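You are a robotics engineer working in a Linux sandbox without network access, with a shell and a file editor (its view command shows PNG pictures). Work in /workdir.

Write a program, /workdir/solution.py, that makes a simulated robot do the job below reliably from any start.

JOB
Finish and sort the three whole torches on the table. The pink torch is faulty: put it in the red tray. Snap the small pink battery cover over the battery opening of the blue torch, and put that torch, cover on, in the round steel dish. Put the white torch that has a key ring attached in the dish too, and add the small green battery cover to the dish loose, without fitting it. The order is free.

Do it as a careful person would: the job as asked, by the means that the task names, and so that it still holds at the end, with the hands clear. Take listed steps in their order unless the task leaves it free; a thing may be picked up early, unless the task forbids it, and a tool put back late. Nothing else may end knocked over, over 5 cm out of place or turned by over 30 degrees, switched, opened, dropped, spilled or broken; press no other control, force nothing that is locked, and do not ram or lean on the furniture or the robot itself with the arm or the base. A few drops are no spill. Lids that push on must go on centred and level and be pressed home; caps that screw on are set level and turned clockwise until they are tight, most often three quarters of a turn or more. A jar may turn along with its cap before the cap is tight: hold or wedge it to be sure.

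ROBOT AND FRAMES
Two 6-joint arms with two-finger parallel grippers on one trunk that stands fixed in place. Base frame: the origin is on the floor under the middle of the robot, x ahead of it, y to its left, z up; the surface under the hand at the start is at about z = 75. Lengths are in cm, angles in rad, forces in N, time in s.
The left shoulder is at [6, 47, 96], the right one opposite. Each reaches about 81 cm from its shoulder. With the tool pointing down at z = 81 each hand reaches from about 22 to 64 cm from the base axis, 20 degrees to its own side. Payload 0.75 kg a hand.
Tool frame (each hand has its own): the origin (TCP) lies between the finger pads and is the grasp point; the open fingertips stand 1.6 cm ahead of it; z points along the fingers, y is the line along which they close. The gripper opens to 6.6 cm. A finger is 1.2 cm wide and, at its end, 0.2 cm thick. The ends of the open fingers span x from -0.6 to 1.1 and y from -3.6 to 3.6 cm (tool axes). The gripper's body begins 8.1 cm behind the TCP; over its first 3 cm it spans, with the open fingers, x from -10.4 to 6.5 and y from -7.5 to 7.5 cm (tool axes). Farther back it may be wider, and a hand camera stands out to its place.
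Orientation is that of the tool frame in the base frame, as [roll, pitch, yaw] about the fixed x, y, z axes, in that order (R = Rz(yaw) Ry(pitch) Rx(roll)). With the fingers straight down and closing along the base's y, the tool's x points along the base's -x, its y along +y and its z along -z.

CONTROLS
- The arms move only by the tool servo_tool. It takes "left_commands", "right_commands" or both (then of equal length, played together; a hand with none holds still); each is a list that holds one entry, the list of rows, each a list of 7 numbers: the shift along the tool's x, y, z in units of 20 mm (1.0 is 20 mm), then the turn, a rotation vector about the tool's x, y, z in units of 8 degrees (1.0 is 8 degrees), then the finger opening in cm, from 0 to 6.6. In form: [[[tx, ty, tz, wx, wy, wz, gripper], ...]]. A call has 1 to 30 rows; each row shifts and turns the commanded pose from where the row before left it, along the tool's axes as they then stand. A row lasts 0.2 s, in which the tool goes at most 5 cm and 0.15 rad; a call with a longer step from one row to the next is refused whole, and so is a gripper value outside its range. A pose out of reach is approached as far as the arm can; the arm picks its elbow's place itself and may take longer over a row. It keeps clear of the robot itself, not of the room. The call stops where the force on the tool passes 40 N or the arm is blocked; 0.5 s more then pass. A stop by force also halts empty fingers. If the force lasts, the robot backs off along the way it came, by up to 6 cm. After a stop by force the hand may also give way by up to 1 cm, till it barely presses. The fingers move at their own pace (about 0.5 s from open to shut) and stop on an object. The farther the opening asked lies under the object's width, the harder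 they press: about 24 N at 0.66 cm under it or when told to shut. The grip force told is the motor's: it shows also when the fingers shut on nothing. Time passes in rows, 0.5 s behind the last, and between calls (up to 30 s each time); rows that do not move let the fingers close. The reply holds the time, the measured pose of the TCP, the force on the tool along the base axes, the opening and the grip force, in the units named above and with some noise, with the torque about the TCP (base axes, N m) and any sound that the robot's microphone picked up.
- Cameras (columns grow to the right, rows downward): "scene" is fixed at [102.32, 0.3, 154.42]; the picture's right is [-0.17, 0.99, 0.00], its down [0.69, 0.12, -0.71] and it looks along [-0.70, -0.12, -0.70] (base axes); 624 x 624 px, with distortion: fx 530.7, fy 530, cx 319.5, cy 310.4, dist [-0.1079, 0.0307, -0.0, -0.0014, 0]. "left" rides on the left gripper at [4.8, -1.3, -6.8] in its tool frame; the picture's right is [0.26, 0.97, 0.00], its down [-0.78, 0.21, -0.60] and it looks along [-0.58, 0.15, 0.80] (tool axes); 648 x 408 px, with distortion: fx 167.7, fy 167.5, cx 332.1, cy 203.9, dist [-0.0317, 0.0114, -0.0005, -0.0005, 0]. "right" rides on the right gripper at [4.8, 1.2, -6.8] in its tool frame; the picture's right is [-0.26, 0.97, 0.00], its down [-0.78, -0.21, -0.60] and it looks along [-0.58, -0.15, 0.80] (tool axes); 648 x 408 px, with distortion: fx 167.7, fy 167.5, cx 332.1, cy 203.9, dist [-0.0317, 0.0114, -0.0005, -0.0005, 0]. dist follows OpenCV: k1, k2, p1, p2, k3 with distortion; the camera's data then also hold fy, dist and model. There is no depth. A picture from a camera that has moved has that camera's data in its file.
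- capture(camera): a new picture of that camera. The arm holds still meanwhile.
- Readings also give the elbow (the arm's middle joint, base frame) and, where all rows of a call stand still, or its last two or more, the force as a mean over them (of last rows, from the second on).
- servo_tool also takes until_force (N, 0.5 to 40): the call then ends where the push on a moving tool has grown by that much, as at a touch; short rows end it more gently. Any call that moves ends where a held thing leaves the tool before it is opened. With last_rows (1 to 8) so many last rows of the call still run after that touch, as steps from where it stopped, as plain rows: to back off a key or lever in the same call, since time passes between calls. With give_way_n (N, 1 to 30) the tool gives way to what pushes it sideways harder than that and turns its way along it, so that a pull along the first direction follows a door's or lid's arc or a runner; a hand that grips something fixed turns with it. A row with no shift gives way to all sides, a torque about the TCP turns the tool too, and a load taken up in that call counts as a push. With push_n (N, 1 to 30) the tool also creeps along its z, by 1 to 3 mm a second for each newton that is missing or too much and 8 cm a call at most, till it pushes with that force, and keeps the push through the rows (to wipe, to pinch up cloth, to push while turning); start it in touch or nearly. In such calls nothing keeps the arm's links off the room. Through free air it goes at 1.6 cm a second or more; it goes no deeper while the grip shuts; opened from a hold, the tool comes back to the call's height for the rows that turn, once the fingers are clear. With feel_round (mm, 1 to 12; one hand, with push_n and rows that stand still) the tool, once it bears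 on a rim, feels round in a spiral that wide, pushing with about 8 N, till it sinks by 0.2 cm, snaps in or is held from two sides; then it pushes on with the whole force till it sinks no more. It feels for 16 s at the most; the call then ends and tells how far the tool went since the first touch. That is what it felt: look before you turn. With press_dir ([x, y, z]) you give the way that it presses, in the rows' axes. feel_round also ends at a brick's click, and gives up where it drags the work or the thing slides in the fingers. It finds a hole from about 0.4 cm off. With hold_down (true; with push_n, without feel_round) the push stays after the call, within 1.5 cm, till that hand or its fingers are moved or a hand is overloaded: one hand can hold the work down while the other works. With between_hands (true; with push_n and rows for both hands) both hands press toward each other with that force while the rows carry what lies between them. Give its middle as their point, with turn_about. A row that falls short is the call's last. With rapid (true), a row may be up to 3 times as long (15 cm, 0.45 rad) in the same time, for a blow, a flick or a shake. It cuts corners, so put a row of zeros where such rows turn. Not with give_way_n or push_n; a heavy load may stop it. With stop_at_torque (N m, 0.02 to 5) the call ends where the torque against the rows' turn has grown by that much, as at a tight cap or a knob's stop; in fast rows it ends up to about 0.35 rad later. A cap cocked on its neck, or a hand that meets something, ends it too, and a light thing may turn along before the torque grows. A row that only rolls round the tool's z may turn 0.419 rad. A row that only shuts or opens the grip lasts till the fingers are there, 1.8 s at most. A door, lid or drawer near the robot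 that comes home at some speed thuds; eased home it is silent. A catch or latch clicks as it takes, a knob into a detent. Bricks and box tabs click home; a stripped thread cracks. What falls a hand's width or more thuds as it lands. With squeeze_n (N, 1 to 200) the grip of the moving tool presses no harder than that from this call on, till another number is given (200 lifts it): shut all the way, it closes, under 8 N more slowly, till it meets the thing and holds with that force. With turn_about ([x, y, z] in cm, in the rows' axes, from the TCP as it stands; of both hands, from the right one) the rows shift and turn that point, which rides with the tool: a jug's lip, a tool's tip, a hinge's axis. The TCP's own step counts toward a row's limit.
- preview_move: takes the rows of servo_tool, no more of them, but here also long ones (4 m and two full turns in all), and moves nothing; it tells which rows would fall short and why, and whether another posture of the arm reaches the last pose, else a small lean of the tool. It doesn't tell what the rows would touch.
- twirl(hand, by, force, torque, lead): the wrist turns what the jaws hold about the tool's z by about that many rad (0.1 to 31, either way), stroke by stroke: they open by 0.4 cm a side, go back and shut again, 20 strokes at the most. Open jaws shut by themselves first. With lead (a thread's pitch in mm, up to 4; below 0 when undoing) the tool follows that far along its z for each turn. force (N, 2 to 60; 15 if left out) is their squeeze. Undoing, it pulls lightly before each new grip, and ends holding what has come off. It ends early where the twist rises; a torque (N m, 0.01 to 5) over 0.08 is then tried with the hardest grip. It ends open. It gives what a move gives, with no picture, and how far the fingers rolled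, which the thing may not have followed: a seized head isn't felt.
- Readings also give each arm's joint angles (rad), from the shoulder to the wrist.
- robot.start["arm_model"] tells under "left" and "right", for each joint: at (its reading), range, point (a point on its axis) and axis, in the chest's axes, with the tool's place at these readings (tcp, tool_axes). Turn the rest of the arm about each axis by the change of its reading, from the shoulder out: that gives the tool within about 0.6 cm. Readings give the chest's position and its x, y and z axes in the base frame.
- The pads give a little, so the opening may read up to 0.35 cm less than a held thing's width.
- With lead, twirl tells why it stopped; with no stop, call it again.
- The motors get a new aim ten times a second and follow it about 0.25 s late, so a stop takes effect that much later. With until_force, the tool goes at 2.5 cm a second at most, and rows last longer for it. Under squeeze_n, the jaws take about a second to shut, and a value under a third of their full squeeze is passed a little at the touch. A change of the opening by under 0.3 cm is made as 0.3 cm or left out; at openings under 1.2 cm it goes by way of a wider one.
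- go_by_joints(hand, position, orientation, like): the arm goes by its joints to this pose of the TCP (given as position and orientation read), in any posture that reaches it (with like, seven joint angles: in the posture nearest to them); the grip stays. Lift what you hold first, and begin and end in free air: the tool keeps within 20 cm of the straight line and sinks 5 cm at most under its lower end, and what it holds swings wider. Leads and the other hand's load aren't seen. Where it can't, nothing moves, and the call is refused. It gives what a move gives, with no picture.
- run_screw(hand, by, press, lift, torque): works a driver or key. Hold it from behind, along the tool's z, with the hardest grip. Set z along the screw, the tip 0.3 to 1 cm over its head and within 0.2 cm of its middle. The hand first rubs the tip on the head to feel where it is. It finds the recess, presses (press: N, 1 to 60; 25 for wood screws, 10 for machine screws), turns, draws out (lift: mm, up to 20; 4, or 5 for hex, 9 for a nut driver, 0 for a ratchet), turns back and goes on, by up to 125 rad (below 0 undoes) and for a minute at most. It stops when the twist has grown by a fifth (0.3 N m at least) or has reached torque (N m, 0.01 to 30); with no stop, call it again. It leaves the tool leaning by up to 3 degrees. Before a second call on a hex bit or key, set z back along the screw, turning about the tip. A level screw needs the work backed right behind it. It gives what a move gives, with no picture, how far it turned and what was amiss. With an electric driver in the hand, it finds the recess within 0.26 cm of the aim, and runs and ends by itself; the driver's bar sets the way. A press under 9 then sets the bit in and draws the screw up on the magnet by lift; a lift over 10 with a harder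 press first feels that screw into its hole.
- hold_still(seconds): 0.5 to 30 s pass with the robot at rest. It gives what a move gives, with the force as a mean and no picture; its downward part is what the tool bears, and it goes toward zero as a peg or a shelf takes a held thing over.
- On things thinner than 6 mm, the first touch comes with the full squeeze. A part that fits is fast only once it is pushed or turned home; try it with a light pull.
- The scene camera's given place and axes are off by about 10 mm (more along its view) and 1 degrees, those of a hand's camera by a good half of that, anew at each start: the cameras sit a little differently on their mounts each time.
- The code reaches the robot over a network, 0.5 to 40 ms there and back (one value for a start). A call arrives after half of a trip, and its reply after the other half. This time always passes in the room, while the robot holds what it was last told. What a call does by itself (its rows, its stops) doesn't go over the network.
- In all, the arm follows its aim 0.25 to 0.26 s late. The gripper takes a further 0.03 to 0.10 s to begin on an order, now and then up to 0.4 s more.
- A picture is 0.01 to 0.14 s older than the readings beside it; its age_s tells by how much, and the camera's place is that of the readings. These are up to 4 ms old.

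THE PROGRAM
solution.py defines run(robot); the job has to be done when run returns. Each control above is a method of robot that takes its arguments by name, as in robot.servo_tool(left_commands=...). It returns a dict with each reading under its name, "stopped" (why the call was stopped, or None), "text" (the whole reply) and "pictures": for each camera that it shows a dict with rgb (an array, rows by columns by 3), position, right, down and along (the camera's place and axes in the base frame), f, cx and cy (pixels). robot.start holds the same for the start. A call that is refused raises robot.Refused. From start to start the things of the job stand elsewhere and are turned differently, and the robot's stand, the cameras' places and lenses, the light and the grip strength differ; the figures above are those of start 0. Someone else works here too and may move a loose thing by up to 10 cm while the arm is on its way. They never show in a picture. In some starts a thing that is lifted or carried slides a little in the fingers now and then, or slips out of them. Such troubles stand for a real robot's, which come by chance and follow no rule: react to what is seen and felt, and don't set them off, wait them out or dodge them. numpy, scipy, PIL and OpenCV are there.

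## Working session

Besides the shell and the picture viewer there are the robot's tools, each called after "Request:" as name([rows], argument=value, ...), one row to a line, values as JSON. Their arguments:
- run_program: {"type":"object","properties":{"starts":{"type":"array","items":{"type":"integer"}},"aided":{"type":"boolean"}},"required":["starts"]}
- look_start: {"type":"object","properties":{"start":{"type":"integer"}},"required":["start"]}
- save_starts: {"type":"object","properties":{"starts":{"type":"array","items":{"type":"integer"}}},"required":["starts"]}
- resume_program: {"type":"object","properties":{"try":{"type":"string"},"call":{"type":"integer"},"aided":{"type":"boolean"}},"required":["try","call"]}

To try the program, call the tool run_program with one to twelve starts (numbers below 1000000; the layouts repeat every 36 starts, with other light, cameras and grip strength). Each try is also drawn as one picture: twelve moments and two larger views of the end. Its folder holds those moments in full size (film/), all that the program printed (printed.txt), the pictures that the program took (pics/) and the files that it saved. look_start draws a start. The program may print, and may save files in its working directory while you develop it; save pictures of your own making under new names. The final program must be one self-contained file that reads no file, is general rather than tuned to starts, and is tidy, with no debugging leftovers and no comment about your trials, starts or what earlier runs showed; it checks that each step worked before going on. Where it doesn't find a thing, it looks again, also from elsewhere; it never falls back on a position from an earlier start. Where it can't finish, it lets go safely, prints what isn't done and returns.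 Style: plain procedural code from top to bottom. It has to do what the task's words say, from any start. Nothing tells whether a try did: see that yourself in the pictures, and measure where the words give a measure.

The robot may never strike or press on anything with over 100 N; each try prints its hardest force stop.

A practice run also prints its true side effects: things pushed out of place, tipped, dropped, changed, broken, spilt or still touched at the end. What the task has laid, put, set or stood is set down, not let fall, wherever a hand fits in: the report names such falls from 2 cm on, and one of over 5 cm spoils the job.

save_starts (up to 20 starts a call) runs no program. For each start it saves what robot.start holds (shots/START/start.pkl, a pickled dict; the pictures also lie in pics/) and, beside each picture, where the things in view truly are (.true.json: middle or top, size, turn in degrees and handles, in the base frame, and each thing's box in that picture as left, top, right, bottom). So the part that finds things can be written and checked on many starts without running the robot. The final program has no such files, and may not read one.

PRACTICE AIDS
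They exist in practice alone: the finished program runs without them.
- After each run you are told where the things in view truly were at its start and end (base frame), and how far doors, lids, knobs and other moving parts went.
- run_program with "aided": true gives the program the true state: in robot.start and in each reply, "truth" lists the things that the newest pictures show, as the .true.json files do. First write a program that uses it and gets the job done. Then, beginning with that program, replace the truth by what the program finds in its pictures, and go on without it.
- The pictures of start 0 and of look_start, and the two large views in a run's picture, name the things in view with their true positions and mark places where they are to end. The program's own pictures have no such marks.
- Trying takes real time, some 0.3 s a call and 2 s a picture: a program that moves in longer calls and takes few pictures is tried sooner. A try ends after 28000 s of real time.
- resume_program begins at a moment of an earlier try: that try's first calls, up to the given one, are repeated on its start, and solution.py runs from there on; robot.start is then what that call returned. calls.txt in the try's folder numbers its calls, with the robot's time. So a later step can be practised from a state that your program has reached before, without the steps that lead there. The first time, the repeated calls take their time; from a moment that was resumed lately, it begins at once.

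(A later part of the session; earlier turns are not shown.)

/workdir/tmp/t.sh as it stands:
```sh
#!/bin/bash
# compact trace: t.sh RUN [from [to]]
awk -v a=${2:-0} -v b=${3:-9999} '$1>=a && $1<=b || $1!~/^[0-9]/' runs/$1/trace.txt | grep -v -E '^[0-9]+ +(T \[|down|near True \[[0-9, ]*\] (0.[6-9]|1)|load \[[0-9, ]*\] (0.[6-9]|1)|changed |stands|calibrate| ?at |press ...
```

Request:
run_program(starts=[59,61,62,63,64,65,66,67,69,70,71])

```text
start 59: the program ran to its end; ended at 498 s after 260 calls; force stops 0; side effects: none; picture: runs/067_start59/film.png
truly, at the start (base frame, cm): torch middle [48.6, -0.7, 76.5], turned -50.0 degrees; red reject tray middle [35.0, 31.8, 76.7], turned 141.0 degrees; covered torch middle [28.0, -0.2, 76.5], turned -85.0 degrees; steel parts dish middle [44.9, -22.2, 76.7], turned 106.0 degrees; battery cover middle [33.4, -30.3, 75.2], turned 88.0 degrees; torch middle [64.9, -27.9, 76.2], turned -69.0 degrees; battery cover middle [35.0, 5.0, 75.2], turned 90.0 degrees; mating upper half middle [57.0, 8.8, 75.7], turned 41.0 degrees; lower shell middle [58.5, 4.9, 75.7], turned 71.0 degrees; light module middle [58.4, -1.1, 75.7], turned -131.0 degrees; light module middle [58.1, -7.0, 75.5], turned -96.0 degrees; mating upper half middle [63.0, 4.3, 75.7], turned -166.0 degrees; light module middle [61.6, -2.7, 75.7], turned -106.0 degrees; mating upper half middle [64.1, 1.3, 75.9], turned 112.0 degrees; mating upper half middle [64.9, 8.5, 75.5], turned 161.0 degrees; light module middle [62.3, -5.5, 75.7], turned 59.0 degrees
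truly, at the end (base frame, cm): torch middle [36.3, 33.5, 76.6], turned -39.0 degrees; red reject tray middle [35.0, 31.8, 76.7], turned 141.0 degrees; covered torch middle [46.2, -24.3, 76.9], turned 35.0 degrees; steel parts dish middle [44.9, -22.2, 76.7], turned 106.0 degrees; torch middle [44.5, -21.4, 76.7], turned -167.0 degrees; press lever middle [53.9, 46.2, 100.2], turned to -0.0 degrees (shut 0.0, open 100.0); battery cover middle [45.4, -24.4, 78.7], turned 35.0 degrees; press ram middle [59.0, 42.0, 91.0], slid to -0.0 (shut 0.0, open 5.2); microfibre cloth middle [29.8, -71.3, 75.3], its own corners [[40.6, -81.5, 75.3], [40.1, -61.1, 75.3], [19.5, -61.5, 75.3], [20.0, -81.9, 75.4]], 100% lying open; index card middle [51.0, -62.0, 75.1], turned 90.0 degrees; hair tie middle [66.7, -41.2, 81.1], turned 90.0 degrees; tuck box lid middle [67.0, -42.0, 80.4], turned to -0.0 degrees (shut 0.0, open 150.0)
truly, parts that move: press lever turns from 0 (shut) to 100 (open) degrees: -0 at the start, -0 to -0 on the way, -0 at the end; press ram slides from 0 (shut) to 52 (open) mm: -0 at the start, -0 to -0 on the way, -0 at the end; screwdriver direction slider slides from 0 (shut) to 7 (open) mm: 0 at the start, 0 to 0 on the way, 0 at the end; screwdriver run key slides from 0 (shut) to 2 (open) mm: -0 at the start, -0 to -0 on the way, -0 at the end; tuck box lid turns from 0 (shut) to 150 (open) degrees: -0 at the start, -0 to -0 on the way, -0 at the end; torch button slides from 0 (shut) to 1 (open) mm: -0 at the start, -0 to -0 on the way, -0 at the end

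start 61: the program ran to its end; ended at 644 s after 311 calls; force stops 0; side effects: none; picture: runs/067_start61/film.png
truly, at the start (base frame, cm): torch middle [44.9, 0.6, 76.5], turned -107.0 degrees; red reject tray middle [35.4, 28.5, 76.7], turned -124.0 degrees; covered torch middle [34.9, -8.0, 76.5], turned -167.0 degrees; steel parts dish middle [45.7, -24.4, 76.7], turned 53.0 degrees; battery cover middle [33.4, -24.4, 75.2], turned 2.0 degrees; torch middle [59.9, -27.9, 76.2], turned -69.0 degrees; battery cover middle [30.0, 5.0, 75.2], turned 90.0 degrees; mating upper half middle [52.0, 8.8, 75.7], turned 41.0 degrees; lower shell middle [53.5, 4.9, 75.7], turned 71.0 degrees; light module middle [53.4, -1.1, 75.7], turned -131.0 degrees; light module middle [53.1, -7.0, 75.5], turned -96.0 degrees; mating upper half middle [58.0, 4.3, 75.7], turned -166.0 degrees; light module middle [56.6, -2.7, 75.7], turned -106.0 degrees; mating upper half middle [59.1, 1.3, 75.9], turned 112.0 degrees; mating upper half middle [59.9, 8.5, 75.5], turned 161.0 degrees; light module middle [57.3, -5.5, 75.7], turned 59.0 degrees
truly, at the end (base frame, cm): torch middle [35.5, 28.5, 76.9], turned -13.0 degrees; red reject tray middle [35.4, 28.5, 76.7], turned -124.0 degrees; covered torch middle [47.1, -26.2, 76.9], turned 42.0 degrees; steel parts dish middle [45.7, -24.4, 76.7], turned 53.0 degrees; battery cover middle [44.9, -24.7, 75.6], turned 20.0 degrees; torch middle [45.2, -22.9, 76.7], turned 22.0 degrees; press lever middle [48.9, 46.2, 100.2], turned to -0.0 degrees (shut 0.0, open 100.0); press ram middle [54.0, 42.0, 91.0], slid to -0.0 (shut 0.0, open 5.2); battery cover middle [46.8, -26.9, 78.8], turned 42.0 degrees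; hair tie middle [61.7, -41.2, 81.1], turned 90.0 degrees; index card middle [46.0, -62.0, 75.1], turned 90.0 degrees; tuck box lid middle [62.0, -42.0, 80.4], turned to -0.0 degrees (shut 0.0, open 150.0); tuck box middle [61.7, -42.0, 77.7], turned 90.0 degrees; microfibre cloth middle [24.8, -71.3, 75.3], its own corners [[35.6, -81.5, 75.3], [35.1, -61.1, 75.3], [14.5, -61.5, 75.3], [15.0, -81.9, 75.4]], 100% lying open; mating upper half middle [52.0, 8.8, 75.7], turned 41.0 degrees
truly, parts that move: press lever turns from 0 (shut) to 100 (open) degrees: -0 at the start, -0 to -0 on the way, -0 at the end; press ram slides from 0 (shut) to 52 (open) mm: -0 at the start, -0 to -0 on the way, -0 at the end; tuck box lid turns from 0 (shut) to 150 (open) degrees: -0 at the start, -0 to -0 on the way, -0 at the end; screwdriver run key slides from 0 (shut) to 2 (open) mm: -0 at the start, -0 to -0 on the way, -0 at the end; screwdriver direction slider slides from 0 (shut) to 7 (open) mm: 0 at the start, 0 to 0 on the way, 0 at the end; module switch slides from 0 (shut) to 0 (open) mm: -0 at the start, -0 to -0 on the way, -0 at the end; torch button slides from 0 (shut) to 1 (open) mm: -0 at the start, -0 to -0 on the way, -0 at the end

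start 62: the program ran to its end; ended at 579 s after 296 calls; force stops 0; side effects: none; picture: runs/067_start62/film.png
truly, at the start (base frame, cm): torch middle [52.9, 3.4, 76.5], turned 104.0 degrees; red reject tray middle [36.5, 26.0, 76.7], turned -19.0 degrees; covered torch middle [28.0, 1.5, 76.5], turned 34.0 degrees; steel parts dish middle [53.2, -13.4, 76.7], turned 108.0 degrees; battery cover middle [31.3, -18.6, 75.2], turned -162.0 degrees; torch middle [69.9, -27.9, 76.2], turned -69.0 degrees; battery cover middle [40.0, 5.0, 75.2], turned 90.0 degrees
truly, at the end (base frame, cm): torch middle [34.4, 24.7, 76.6], turned 123.0 degrees; red reject tray middle [36.5, 26.0, 76.7], turned -20.0 degrees; covered torch middle [54.3, -13.5, 76.7], turned 33.0 degrees; steel parts dish middle [53.2, -13.4, 76.7], turned 107.0 degrees; torch middle [52.1, -11.3, 76.7], turned 20.0 degrees; press lever middle [58.9, 46.2, 100.2], turned to -0.0 degrees (shut 0.0, open 100.0); press ram middle [64.0, 42.0, 91.0], slid to -0.0 (shut 0.0, open 5.2); microfibre cloth middle [34.8, -71.3, 75.3], its own corners [[45.6, -81.5, 75.3], [45.1, -61.1, 75.3], [24.5, -61.5, 75.3], [25.0, -81.9, 75.4]], 100% lying open; battery cover middle [52.7, -12.8, 77.8], turned 33.0 degrees; index card middle [56.0, -62.0, 75.1], turned 90.0 degrees
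truly, parts that move: press lever turns from 0 (shut) to 100 (open) degrees: -0 at the start, -0 to -0 on the way, -0 at the end; press ram slides from 0 (shut) to 52 (open) mm: -0 at the start, -0 to -0 on the way, -0 at the end; tuck box lid turns from 0 (shut) to 150 (open) degrees: -0 at the start, -0 to -0 on the way, -0 at the end; torch button slides from 0 (shut) to 1 (open) mm: -0 at the start, -0 to -0 on the way, -0 at the end; module switch slides from 0 (shut) to 0 (open) mm: -0 at the start, -0 to -0 on the way, -0 at the end

start 63: the program ran to its end; ended at 535 s after 269 calls; force stops 0; side effects: none; picture: runs/067_start63/film.png
truly, at the start (base frame, cm): torch middle [54.0, -7.3, 76.5], turned 109.0 degrees; red reject tray middle [38.2, 31.1, 76.7], turned -6.0 degrees; covered torch middle [27.7, -8.4, 76.5], turned -154.0 degrees; steel parts dish middle [54.8, -27.0, 76.7], turned -119.0 degrees; battery cover middle [30.6, -24.0, 75.2], turned 174.0 degrees; torch middle [69.9, -27.9, 76.2], turned -69.0 degrees; battery cover middle [40.0, 5.0, 75.2], turned 90.0 degrees; light module middle [63.1, -7.0, 75.5], turned -96.0 degrees; mating upper half middle [62.0, 8.8, 75.7], turned 41.0 degrees
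truly, at the end (base frame, cm): torch middle [38.6, 32.3, 76.6], turned 148.0 degrees; red reject tray middle [38.2, 31.1, 76.7], turned -6.0 degrees; covered torch middle [54.9, -28.4, 76.9], turned 28.0 degrees; steel parts dish middle [54.8, -27.0, 76.7], turned -118.0 degrees; torch middle [54.3, -25.1, 76.6], turned 9.0 degrees; press lever middle [58.9, 46.2, 100.2], turned to -0.0 degrees (shut 0.0, open 100.0); battery cover middle [53.9, -28.2, 78.7], turned 29.0 degrees; press ram middle [64.0, 42.0, 91.0], slid to -0.0 (shut 0.0, open 5.2); screw jar middle [51.0, 61.0, 78.0], turned 90.0 degrees; microfibre cloth middle [34.8, -71.3, 75.3], its own corners [[45.6, -81.5, 75.3], [45.1, -61.1, 75.3], [24.5, -61.5, 75.3], [25.0, -81.9, 75.4]], 100% lying open
truly, parts that move: press lever turns from 0 (shut) to 100 (open) degrees: -0 at the start, -0 to -0 on the way, -0 at the end; press ram slides from 0 (shut) to 52 (open) mm: -0 at the start, -0 to -0 on the way, -0 at the end; screwdriver direction slider slides from 0 (shut) to 7 (open) mm: 0 at the start, 0 to 0 on the way, 0 at the end; tuck box lid turns from 0 (shut) to 150 (open) degrees: -0 at the start, -0 to -0 on the way, -0 at the end; torch button slides from 0 (shut) to 1 (open) mm: -0 at the start, -0 to -0 on the way, -0 at the end

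start 64: the program ran to its end; ended at 551 s after 243 calls; force stops 0; side effects: none; picture: runs/067_start64/film.png
truly, at the start (base frame, cm): torch middle [43.2, 9.6, 76.5], turned -87.0 degrees; red reject tray middle [31.6, 27.9, 76.7], turned 59.0 degrees; covered torch middle [26.6, -12.1, 76.5], turned -134.0 degrees; steel parts dish middle [46.7, -9.3, 76.7], turned -86.0 degrees; battery cover middle [32.8, -23.2, 75.2], turned -170.0 degrees; torch middle [64.9, -27.9, 76.2], turned -69.0 degrees; battery cover middle [35.0, 5.0, 75.2], turned 90.0 degrees; mating upper half middle [57.0, 8.8, 75.7], turned 41.0 degrees; lower shell middle [58.5, 4.9, 75.7], turned 71.0 degrees; light module middle [58.4, -1.1, 75.7], turned -131.0 degrees; light module middle [58.1, -7.0, 75.5], turned -96.0 degrees; mating upper half middle [63.0, 4.3, 75.7], turned -166.0 degrees; light module middle [61.6, -2.7, 75.7], turned -106.0 degrees; mating upper half middle [64.1, 1.3, 75.9], turned 112.0 degrees; mating upper half middle [64.9, 8.5, 75.5], turned 161.0 degrees; light module middle [62.3, -5.5, 75.7], turned 59.0 degrees
truly, at the end (base frame, cm): torch middle [33.2, 29.0, 76.6], turned -59.0 degrees; red reject tray middle [31.6, 27.9, 76.7], turned 59.0 degrees; covered torch middle [31.4, -1.5, 78.2], turned -59.0 degrees; steel parts dish middle [46.7, -9.3, 76.7], turned -86.0 degrees; battery cover middle [46.8, -9.3, 75.6], turned -136.0 degrees; torch middle [46.4, -7.8, 76.7], turned 28.0 degrees; press lever middle [53.9, 46.2, 100.2], turned to -0.0 degrees (shut 0.0, open 100.0); press ram middle [59.0, 42.0, 91.0], slid to -0.0 (shut 0.0, open 5.2); screw jar middle [46.0, 61.0, 78.0], turned 90.0 degrees; battery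 cover middle [32.7, -3.2, 79.1], turned 37.0 degrees; microfibre cloth middle [29.8, -71.3, 75.3], its own corners [[40.6, -81.5, 75.3], [40.1, -61.1, 75.3], [19.5, -61.5, 75.3], [20.0, -81.9, 75.4]], 100% lying open; index card middle [51.0, -62.0, 75.1], turned 90.0 degrees; hair tie middle [66.7, -41.2, 81.1], turned 90.0 degrees; tuck box lid middle [67.0, -42.0, 80.4], turned to -0.0 degrees (shut 0.0, open 150.0)
truly, parts that move: press lever turns from 0 (shut) to 100 (open) degrees: -0 at the start, -0 to -0 on the way, -0 at the end; press ram slides from 0 (shut) to 52 (open) mm: -0 at the start, -0 to -0 on the way, -0 at the end; screwdriver direction slider slides from 0 (shut) to 7 (open) mm: 0 at the start, 0 to 0 on the way, 0 at the end; screwdriver run key slides from 0 (shut) to 2 (open) mm: -0 at the start, -0 to -0 on the way, -0 at the end; tuck box lid turns from 0 (shut) to 150 (open) degrees: -0 at the start, -0 to -0 on the way, -0 at the end; torch button slides from 0 (shut) to 1 (open) mm: -0 at the start, -0 to -0 on the way, -0 at the end; module switch slides from 0 (shut) to 0 (open) mm: -0 at the start, -0 to -0 on the way, -0 at the end
Not done: the pink cover is not on the blue torch.
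Not done: the blue torch is not in the dish.

start 65: the program ran to its end; ended at 960 s after 501 calls; force stops 0; side effects: none; picture: runs/067_start65/film.png
truly, at the start (base frame, cm): torch middle [40.5, 3.6, 76.5], turned 139.0 degrees; red reject tray middle [31.4, 27.6, 76.7], turned 166.0 degrees; covered torch middle [21.5, -18.1, 76.5], turned 171.0 degrees; steel parts dish middle [47.7, -26.6, 76.7], turned -108.0 degrees; battery cover middle [31.1, -16.9, 75.2], turned 5.0 degrees; torch middle [59.9, -32.9, 76.2], turned -69.0 degrees; battery cover middle [30.0, 0.0, 75.2], turned 90.0 degrees; hair tie middle [61.7, -46.2, 81.1], turned 90.0 degrees; tuck box lid middle [62.0, -47.0, 80.4], turned to -0.0 degrees (shut 0.0, open 150.0); tuck box middle [61.7, -47.0, 77.7], turned 90.0 degrees; index card middle [46.0, -67.0, 75.1], turned 90.0 degrees; tumbler lid middle [73.7, -41.6, 92.5], turned 90.0 degrees; mating upper half middle [52.0, 3.8, 75.7], turned 41.0 degrees; lower shell middle [53.5, -0.1, 75.7], turned 71.0 degrees; sponge middle [59.5, -66.0, 76.6]; light module middle [53.4, -6.1, 75.7], turned -131.0 degrees
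truly, at the end (base frame, cm): torch middle [29.7, 25.8, 76.6], turned 116.0 degrees; red reject tray middle [31.4, 27.6, 76.7], turned 166.0 degrees; covered torch middle [48.8, -28.4, 76.8], turned 29.0 degrees; steel parts dish middle [47.7, -26.6, 76.7], turned -108.0 degrees; battery cover middle [44.5, -25.3, 75.6], turned 70.0 degrees; torch middle [47.7, -25.5, 76.6], turned 19.0 degrees; press lever middle [48.9, 41.2, 100.2], turned to -0.0 degrees (shut 0.0, open 100.0); press ram middle [54.0, 37.0, 91.0], slid to -0.0 (shut 0.0, open 5.2); battery cover middle [48.5, -29.4, 78.6], turned 29.0 degrees; screw jar middle [41.0, 56.0, 78.0], turned 90.0 degrees; hair tie middle [61.7, -46.2, 81.1], turned 90.0 degrees; tuck box lid middle [62.0, -47.0, 80.4], turned to -0.0 degrees (shut 0.0, open 150.0); module switch middle [53.0, -13.2, 76.3], slid to -0.0 (shut 0.0, open 0.0); tuck box middle [61.7, -47.0, 77.7], turned 90.0 degrees; index card middle [46.0, -67.0, 75.1], turned 90.0 degrees; light module middle [53.1, -12.0, 75.5], turned -96.0 degrees
truly, parts that move: tuck box lid turns from 0 (shut) to 150 (open) degrees: -0 at the start, -0 to -0 on the way, -0 at the end; press lever turns from 0 (shut) to 100 (open) degrees: -0 at the start, -0 to -0 on the way, -0 at the end; press ram slides from 0 (shut) to 52 (open) mm: -0 at the start, -0 to -0 on the way, -0 at the end; screwdriver direction slider slides from 0 (shut) to 7 (open) mm: 0 at the start, 0 to 0 on the way, 0 at the end; screwdriver run key slides from 0 (shut) to 2 (open) mm: -0 at the start, -0 to -0 on the way, -0 at the end; torch button slides from 0 (shut) to 1 (open) mm: -0 at the start, -0 to -0 on the way, -0 at the end; module switch slides from 0 (shut) to 0 (open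) mm: -0 at the start, -0 to -0 on the way, -0 at the end

start 66: the program ran to its end; ended at 563 s after 288 calls; force stops 0; side effects: none; picture: runs/067_start66/film.png
truly, at the start (base frame, cm): torch middle [48.1, 2.4, 76.5], turned -122.0 degrees; red reject tray middle [37.7, 38.4, 76.7], turned 19.0 degrees; covered torch middle [21.6, -3.0, 76.5], turned -102.0 degrees; steel parts dish middle [43.9, -17.5, 76.7], turned 82.0 degrees; battery cover middle [38.6, -31.6, 75.2], turned -164.0 degrees; torch middle [64.9, -22.9, 76.2], turned -69.0 degrees; battery cover middle [35.0, 10.0, 75.2], turned 90.0 degrees; mating upper half middle [57.0, 13.8, 75.7], turned 41.0 degrees; lower shell middle [58.5, 9.9, 75.7], turned 71.0 degrees; light module middle [58.4, 3.9, 75.7], turned -131.0 degrees; mating upper half middle [63.0, 9.4, 75.7], turned -166.0 degrees; mating upper half middle [64.9, 13.5, 75.5], turned 161.0 degrees; light module middle [58.1, -1.9, 75.5], turned -96.0 degrees; light module middle [61.6, 2.3, 75.7], turned -106.0 degrees; mating upper half middle [64.1, 6.4, 75.9], turned 112.0 degrees; press ram middle [59.0, 47.0, 91.0], slid to -0.0 (shut 0.0, open 5.2)
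truly, at the end (base frame, cm): torch middle [38.1, 40.8, 76.6], turned -26.0 degrees; red reject tray middle [37.7, 38.4, 76.7], turned 19.0 degrees; covered torch middle [45.5, -18.8, 76.9], turned 47.0 degrees; steel parts dish middle [43.9, -17.5, 76.7], turned 82.0 degrees; battery cover middle [42.1, -16.2, 75.6], turned -146.0 degrees; torch middle [43.0, -15.7, 77.1], turned 28.0 degrees; press lever middle [53.9, 51.2, 100.2], turned to -0.0 degrees (shut 0.0, open 100.0); battery cover middle [45.3, -19.6, 78.8], turned 46.0 degrees; press ram middle [59.0, 47.0, 91.0], slid to -0.0 (shut 0.0, open 5.2); microfibre cloth middle [29.8, -66.3, 75.3], its own corners [[40.7, -76.5, 75.3], [40.2, -56.0, 75.3], [19.6, -56.5, 75.3], [20.1, -76.9, 75.4]], 100% lying open; index card middle [51.0, -57.0, 75.1], turned 90.0 degrees; screw jar middle [46.0, 66.0, 78.0], turned 90.0 degrees; hair tie middle [66.7, -36.2, 81.1], turned 90.0 degrees; tuck box lid middle [67.0, -37.0, 80.4], turned to -0.0 degrees (shut 0.0, open 150.0); mating upper half middle [57.0, 13.8, 75.7], turned 41.0 degrees
truly, parts that move: press ram slides from 0 (shut) to 52 (open) mm: -0 at the start, -0 to -0 on the way, -0 at the end; press lever turns from 0 (shut) to 100 (open) degrees: -0 at the start, -0 to -0 on the way, -0 at the end; tuck box lid turns from 0 (shut) to 150 (open) degrees: -0 at the start, -0 to -0 on the way, -0 at the end; screwdriver direction slider slides from 0 (shut) to 7 (open) mm: 0 at the start, 0 to 0 on the way, 0 at the end; module switch slides from 0 (shut) to 0 (open) mm: -0 at the start, -0 to -0 on the way, -0 at the end; torch button slides from 0 (shut) to 1 (open) mm: -0 at the start, -0 to -0 on the way, -0 at the end

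start 67: the program ran to its end; ended at 830 s after 363 calls; force stops 0; side effects: none; picture: runs/067_start67/film.png
truly, at the start (base frame, cm): torch middle [39.9, -5.6, 76.5], turned -86.0 degrees; red reject tray middle [31.5, 15.3, 76.7], turned 7.0 degrees; covered torch middle [20.9, -10.9, 76.5], turned -27.0 degrees; steel parts dish middle [42.7, -30.3, 76.7], turned 155.0 degrees; battery cover middle [26.3, -41.0, 75.2], turned 28.0 degrees; torch middle [59.9, -32.9, 76.2], turned -69.0 degrees; hair tie middle [61.7, -46.2, 81.1], turned 90.0 degrees; tuck box lid middle [62.0, -47.0, 80.4], turned to -0.0 degrees (shut 0.0, open 150.0); battery cover middle [30.0, 0.0, 75.2], turned 90.0 degrees; tuck box middle [61.7, -47.0, 77.7], turned 90.0 degrees; tumbler lid middle [73.7, -41.6, 92.5], turned 90.0 degrees; mating upper half middle [52.0, 3.8, 75.7], turned 41.0 degrees; drinking tumbler middle [73.7, -41.6, 83.4], turned 90.0 degrees; lower shell middle [53.5, -0.1, 75.7], turned 71.0 degrees; light module middle [53.4, -6.1, 75.7], turned -131.0 degrees; sponge middle [59.5, -66.0, 76.6]
truly, at the end (base frame, cm): torch middle [30.2, 13.6, 76.6], turned -36.0 degrees; red reject tray middle [31.5, 15.3, 76.7], turned 7.0 degrees; covered torch middle [44.1, -32.1, 76.8], turned 0.0 degrees; steel parts dish middle [43.3, -31.1, 76.7], turned 154.0 degrees; battery cover middle [43.0, -30.8, 75.6], turned -151.0 degrees; torch middle [43.3, -29.2, 76.8], turned 7.0 degrees; press lever middle [48.9, 41.2, 100.2], turned to -0.0 degrees (shut 0.0, open 100.0); press ram middle [54.0, 37.0, 91.0], slid to -0.0 (shut 0.0, open 5.2); battery cover middle [43.4, -31.3, 78.6], turned -4.0 degrees; screw jar middle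 [41.0, 56.0, 78.0], turned 90.0 degrees; hair tie middle [61.7, -46.2, 81.1], turned 90.0 degrees; tuck box lid middle [62.0, -47.0, 80.4], turned to -0.0 degrees (shut 0.0, open 150.0); index card middle [46.0, -67.0, 75.1], turned 90.0 degrees; tuck box middle [61.7, -47.0, 77.7], turned 90.0 degrees; microfibre cloth middle [24.8, -76.3, 75.3], its own corners [[35.6, -86.5, 75.3], [35.1, -66.1, 75.3], [14.5, -66.5, 75.3], [15.0, -86.9, 75.4]], 100% lying open; light module middle [53.1, -12.0, 75.5], turned -96.0 degrees
truly, parts that move: tuck box lid turns from 0 (shut) to 150 (open) degrees: -0 at the start, -0 to -0 on the way, -0 at the end; press lever turns from 0 (shut) to 100 (open) degrees: -0 at the start, -0 to -0 on the way, -0 at the end; press ram slides from 0 (shut) to 52 (open) mm: -0 at the start, -0 to -0 on the way, -0 at the end; screwdriver direction slider slides from 0 (shut) to 7 (open) mm: 0 at the start, 0 to 0 on the way, 0 at the end; screwdriver run key slides from 0 (shut) to 2 (open) mm: -0 at the start, -0 to -0 on the way, -0 at the end; torch button slides from 0 (shut) to 1 (open) mm: -0 at the start, -0 to -0 on the way, -0 at the end; module switch slides from 0 (shut) to 0 (open) mm: -0 at the start, -0 to -0 on the way, -0 at the end

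start 69: the program ran to its end; ended at 577 s after 334 calls; force stops 0; side effects: none; picture: runs/067_start69/film.png
truly, at the start (base frame, cm): torch middle [45.5, -4.2, 76.5], turned 47.0 degrees; red reject tray middle [32.0, 24.4, 76.7], turned 54.0 degrees; covered torch middle [25.9, -1.2, 76.5], turned 85.0 degrees; steel parts dish middle [44.3, -20.2, 76.7], turned 112.0 degrees; battery cover middle [27.8, -15.9, 75.2], turned 165.0 degrees; torch middle [59.9, -27.9, 76.2], turned -69.0 degrees; battery cover middle [30.0, 5.0, 75.2], turned 90.0 degrees; light module middle [53.1, -7.0, 75.5], turned -96.0 degrees; light module middle [57.0, -10.9, 75.5], turned -80.0 degrees; light module middle [57.3, -5.5, 75.7], turned 59.0 degrees; light module middle [53.4, -1.1, 75.7], turned -131.0 degrees; light module middle [62.7, -15.7, 75.7], turned -17.0 degrees; hair tie middle [61.7, -41.2, 81.1], turned 90.0 degrees; light module middle [56.6, -2.7, 75.7], turned -106.0 degrees; mating upper half middle [52.0, 8.8, 75.7], turned 41.0 degrees; light module middle [61.5, -7.5, 75.7], turned -95.0 degrees
truly, at the end (base frame, cm): torch middle [32.8, 26.2, 76.6], turned 149.0 degrees; red reject tray middle [32.0, 24.4, 76.7], turned 54.0 degrees; covered torch middle [44.9, -20.5, 76.6], turned 26.0 degrees; steel parts dish middle [44.3, -20.2, 76.7], turned 112.0 degrees; battery cover middle [43.2, -19.5, 75.6], turned -148.0 degrees; torch middle [43.1, -17.9, 77.0], turned 17.0 degrees; press lever middle [48.9, 46.2, 100.2], turned to -0.0 degrees (shut 0.0, open 100.0); press ram middle [54.0, 42.0, 91.0], slid to -0.0 (shut 0.0, open 5.2); battery cover middle [43.2, -19.3, 76.7], turned 26.0 degrees; hair tie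 middle [61.7, -41.2, 81.1], turned 90.0 degrees; index card middle [46.0, -62.0, 75.1], turned 90.0 degrees; tuck box lid middle [62.0, -42.0, 80.4], turned to -0.0 degrees (shut 0.0, open 150.0); microfibre cloth middle [24.8, -71.3, 75.3], its own corners [[35.6, -81.5, 75.3], [35.1, -61.1, 75.3], [14.5, -61.5, 75.3], [15.0, -81.9, 75.4]], 100% lying open; tuck box middle [61.7, -42.0, 77.7], turned 90.0 degrees; mating upper half middle [52.0, 8.8, 75.7], turned 41.0 degrees
truly, parts that move: press lever turns from 0 (shut) to 100 (open) degrees: -0 at the start, -0 to -0 on the way, -0 at the end; press ram slides from 0 (shut) to 52 (open) mm: -0 at the start, -0 to -0 on the way, -0 at the end; screwdriver direction slider slides from 0 (shut) to 7 (open) mm: 0 at the start, 0 to 0 on the way, 0 at the end; screwdriver run key slides from 0 (shut) to 2 (open) mm: -0 at the start, -0 to -0 on the way, -0 at the end; tuck box lid turns from 0 (shut) to 150 (open) degrees: -0 at the start, -0 to -0 on the way, -0 at the end; module switch slides from 0 (shut) to 0 (open) mm: -0 at the start, -0 to -0 on the way, -0 at the end; torch button slides from 0 (shut) to 1 (open) mm: -0 at the start, -0 to -0 on the way, -0 at the end

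start 70: the program ran to its end; ended at 567 s after 293 calls; force stops 0; side effects: none; picture: runs/067_start70/film.png
truly, at the start (base frame, cm): torch middle [50.2, -2.5, 76.5], turned -87.0 degrees; red reject tray middle [27.2, 15.0, 76.7], turned 179.0 degrees; covered torch middle [29.7, -5.3, 76.5], turned 18.0 degrees; steel parts dish middle [52.4, -18.2, 76.7], turned -110.0 degrees; battery cover middle [35.1, -14.3, 75.2], turned 51.0 degrees; torch middle [69.9, -27.9, 76.2], turned -69.0 degrees; battery cover middle [40.0, 5.0, 75.2], turned 90.0 degrees; mating upper half middle [62.0, 8.8, 75.7], turned 41.0 degrees; lower shell middle [63.5, 4.9, 75.7], turned 71.0 degrees; light module middle [63.4, -1.1, 75.7], turned -131.0 degrees; light module middle [63.1, -7.0, 75.5], turned -96.0 degrees; light module middle [66.6, -2.7, 75.7], turned -106.0 degrees; mating upper half middle [68.0, 4.3, 75.7], turned -166.0 degrees; light module middle [67.3, -5.5, 75.7], turned 59.0 degrees; mating upper half middle [69.1, 1.3, 75.9], turned 112.0 degrees; mating upper half middle [69.9, 8.5, 75.5], turned 161.0 degrees
truly, at the end (base frame, cm): torch middle [28.9, 16.4, 76.6], turned 127.0 degrees; red reject tray middle [27.2, 15.0, 76.7], turned 179.0 degrees; covered torch middle [53.4, -19.9, 76.6], turned 49.0 degrees; steel parts dish middle [52.4, -18.2, 76.7], turned -110.0 degrees; torch middle [51.8, -16.6, 76.6], turned 36.0 degrees; battery cover middle [51.4, -19.4, 77.1], turned 49.0 degrees; microfibre cloth middle [34.8, -71.3, 75.3], its own corners [[45.6, -81.5, 75.3], [45.1, -61.1, 75.3], [24.5, -61.5, 75.3], [25.0, -81.9, 75.4]], 100% lying open
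truly, parts that move: press lever turns from 0 (shut) to 100 (open) degrees: -0 at the start, -0 to -0 on the way, -0 at the end; press ram slides from 0 (shut) to 52 (open) mm: -0 at the start, -0 to -0 on the way, -0 at the end; screwdriver direction slider slides from 0 (shut) to 7 (open) mm: 0 at the start, 0 to 0 on the way, 0 at the end; tuck box lid turns from 0 (shut) to 150 (open) degrees: -0 at the start, -0 to -0 on the way, -0 at the end; torch button slides from 0 (shut) to 1 (open) mm: -0 at the start, -0 to -0 on the way, -0 at the end; module switch slides from 0 (shut) to 0 (open) mm: -0 at the start, -0 to -0 on the way, -0 at the end

start 71: the program ran to its end; ended at 609 s after 305 calls; force stops 0; side effects: none; picture: runs/067_start71/film.png
truly, at the start (base frame, cm): torch middle [42.5, 1.6, 76.5], turned -162.0 degrees; red reject tray middle [30.7, 25.7, 76.7], turned 105.0 degrees; covered torch middle [27.1, 3.1, 76.5], turned 49.0 degrees; steel parts dish middle [46.5, -21.5, 76.7], turned 113.0 degrees; battery cover middle [29.8, -32.1, 75.2], turned 134.0 degrees; torch middle [64.9, -22.9, 76.2], turned -69.0 degrees; battery cover middle [35.0, 10.0, 75.2], turned 90.0 degrees; mating upper half middle [57.0, 13.8, 75.7], turned 41.0 degrees; lower shell middle [58.5, 9.9, 75.7], turned 71.0 degrees; light module middle [58.4, 3.9, 75.7], turned -131.0 degrees; light module middle [58.1, -1.9, 75.5], turned -96.0 degrees; mating upper half middle [63.0, 9.4, 75.7], turned -166.0 degrees; light module middle [61.6, 2.3, 75.7], turned -106.0 degrees; light module middle [62.0, -5.9, 75.5], turned -80.0 degrees; mating upper half middle [64.1, 6.4, 75.9], turned 112.0 degrees; mating upper half middle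 [64.9, 13.5, 75.5], turned 161.0 degrees
truly, at the end (base frame, cm): torch middle [33.9, 28.2, 77.0], turned -58.0 degrees; red reject tray middle [30.7, 25.7, 76.7], turned 105.0 degrees; covered torch middle [46.6, -23.2, 76.6], turned 19.0 degrees; steel parts dish middle [46.5, -21.5, 76.7], turned 113.0 degrees; battery cover middle [45.8, -21.6, 75.6], turned 25.0 degrees; torch middle [46.0, -19.8, 76.7], turned 13.0 degrees; battery cover middle [45.2, -21.8, 76.8], turned 19.0 degrees; microfibre cloth middle [29.8, -66.3, 75.3], its own corners [[40.7, -76.5, 75.3], [40.2, -56.0, 75.3], [19.6, -56.5, 75.3], [20.1, -76.9, 75.4]], 100% lying open; index card middle [51.0, -57.0, 75.1], turned 90.0 degrees; hair tie middle [66.7, -36.2, 81.1], turned 90.0 degrees; tuck box lid middle [67.0, -37.0, 80.4], turned to -0.0 degrees (shut 0.0, open 150.0); mating upper half middle [57.0, 13.8, 75.7], turned 41.0 degrees
truly, parts that move: press ram slides from 0 (shut) to 52 (open) mm: -0 at the start, -0 to -0 on the way, -0 at the end; tuck box lid turns from 0 (shut) to 150 (open) degrees: -0 at the start, -0 to -0 on the way, -0 at the end; screwdriver direction slider slides from 0 (shut) to 7 (open) mm: 0 at the start, 0 to 0 on the way, 0 at the end; press lever turns from 0 (shut) to 100 (open) degrees: -0 at the start, -0 to -0 on the way, -0 at the end; torch button slides from 0 (shut) to 1 (open) mm: -0 at the start, -0 to -0 on the way, -0 at the end
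```

```bash
cd /workdir; W=150 tmp/t.sh 067_start64 130 260; grep -n "press\| cover 0\| cover 1" runs/067_start64/trace.txt | cut -c1-150 | head -40
```

```text
135  hollow 0.02
136 reach pink cover 0.8 0.3
136 reach blue torch 0.6 0.3
141 confirm blue torch 0.88 [340] <[ 27.35 -12.33  76.53] [   1.    8. -133.]>
141 pick right blue torch (0, 24, 0, -1.1) 2.36
149  shut 2.18 2.36 [-0.07  0.   -0.05 -0.   -0.1  -0.  ]
149 set down blue torch <[32.   -4.   78.15] [60. 90.  0.]>
165 confirm blue torch 0.99 [190] <[32.14 -3.86 78.34] [151.  89.  90.]>
165 pick right blue torch (0, 40, 0, -1.1) 2.36
175  shut 2.18 2.36 [ 0.08  0.   -0.07 -0.    0.1   0.  ]
176  window 0.7277869
190 confirm pink cover 0.93 [150] <[35.56  4.92 75.  ] [-0. -0. 90.]>
190 pick left pink cover (180, -24, 0, -0.2) 1.27
195  hollow 0.0
198  shut 1.18 1.27 [-0.1   0.    0.02 -0.   -0.2  -0.  ]
200 STATE ahead
214 !! stopped in row 1 (left hand): the held thing left the tool
214 lost pink cover 0.0
219   sight pink cover 0.83 <[ 21.59 -26.19  75.  ] [  0.  -0. -87.]>
219 set down blue torch <[32.   -2.   78.15] [60. 90.  0.]>
222  load [164] 0.5 [ 0.05 -0.01  0.29  9.7   3.   -0.9 ]
225  load [108] 0.59 [ 0.   -0.02  0.27  8.3   1.1  -0.6 ]
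235   sight blue torch 0.81 <[31.9  -1.72 78.15] [  0.  89. -49.]> 0.78 [31.9  -1.71] 0.58 [39.14 43.75]
235 SORTED blue torch False False
235 reach pink cover 100.0 100.0
236   sight blue torch 0.82 <[32.   -1.88 78.15] [168.  89. -63.]> 0.78 [31.89 -1.72] 0.58 [39.1  43.81]
236 SORTED blue torch False False
236 reach pink cover 100.0 100.0
237   sight blue torch 0.82 <[32.   -1.88 78.15] [171.  89. -61.]> 0.78 [31.89 -1.71] 0.56 [39.18 43.77]
237 SORTED blue torch False False
237 reach pink cover 100.0 100.0
238   sight blue torch 0.81 <[32.   -1.88 78.15] [169.  88. -62.]> 0.79 [31.89 -1.72]
238 SORTED blue torch False False
238 reach pink cover 100.0 100.0
239   sight blue torch 0.81 <[31.89 -1.72 78.15] [  2.  89. -47.]> 0.78 [31.89 -1.72] 0.58 [39.17 43.78]
239 SORTED blue torch False False
239 reach pink cover 100.0 100.0
240   sight blue torch 0.83 <[32.   -1.88 78.15] [168.  89. -63.]> 0.79 [31.99 -1.87] 0.58 [39.21 43.7 ]
240 SORTED blue torch False False
240 reach pink cover 100.0 100.0
241   sight blue torch 0.83 <[32.   -1.88 78.15] [168.  89. -62.]> 0.78 [31.98 -1.87] 0.56 [39.02 43.8 ]
241 SORTED blue torch False False
241 reach pink cover 100.0 100.0
242   sight blue torch 0.83 <[32.   -1.87 78.15] [170.  89. -63.]> 0.79 [32.   -1.86] 0.6 [39.18 43.74]
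242 SORTED blue torch False False
242 reach pink cover 100.0 100.0
243   sight blue torch 0.82 <[32.   -1.88 78.15] [169.  89. -63.]> 0.78 [31.89 -1.72] 0.6 [39.16 43.74]
243 SORTED blue torch False False
243 real time 581
9:27   sight pink cover 0.93 <[35.49  4.88 75.  ] [-0. -0. 91.]>
10:27   sight green cover 0.92 <[ 33.47 -23.6   75.  ] [ 0. -0. 11.]>
34:54   changed pink cover 0.0
35:54   changed green cover 0.0
38:54 reach green cover 0.3 0.3
39:56 confirm green cover 0.87 [328] <[ 33.71 -23.51  75.  ] [  -0.   -0. -169.]>
47:67 lost green cover 0.0
53:72   changed pink cover 0.0
54:72   sight green cover 0.92 <[ 33.44 -23.87  75.  ] [ 0. -0. 12.]>
57:72 reach green cover 0.3 0.3
58:74 confirm green cover 0.88 [336] <[ 33.72 -23.78  75.  ] [  -0.   -0. -169.]>
79:98   changed pink cover 0.0
105:126   changed pink cover 0.0
110:126 reach pink cover 0.3 0.3
111:129 confirm pink cover 0.92 [210] <[35.56  4.9  75.  ] [ 0. -0. 90.]>
116:136 reach pink cover 0.8 0.3
138:190 confirm pink cover 0.93 [150] <[35.56  4.92 75.  ] [-0. -0. 90.]>
148:204  cover 0.65 [-0.09 -0.03  1.18 -0.1   0.2   0.2 ] [-0.18  0.04  1.19 -0.1   0.1   0.3 ]
149:212  cover 0.67 [-0.03  0.03  0.63 -0.2   0.4   0.2 ] [-0.01  0.11  0.63 -0.2   0.4   0.2 ]
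151:214 lost pink cover 0.0
152:219   sight pink cover 0.83 <[ 21.59 -26.19  75.  ] [  0.  -0. -87.]>
163:235   changed pink cover 0.0
164:235   changed green cover 0.0
166:235 reach pink cover 100.0 100.0
173:236   changed pink cover 0.0
174:236   changed green cover 0.0
176:236 reach pink cover 100.0 100.0
183:237   changed pink cover 0.0
184:237   changed green cover 0.0
186:237 reach pink cover 100.0 100.0
193:238   changed pink cover 0.0
194:238   changed green cover 0.0
196:238 reach pink cover 100.0 100.0
203:239   changed pink cover 0.0
204:239   changed green cover 0.0
206:239 reach pink cover 100.0 100.0
213:240   changed pink cover 0.0
214:240   changed green cover 0.0
216:240 reach pink cover 100.0 100.0
223:241   changed pink cover 0.0
```

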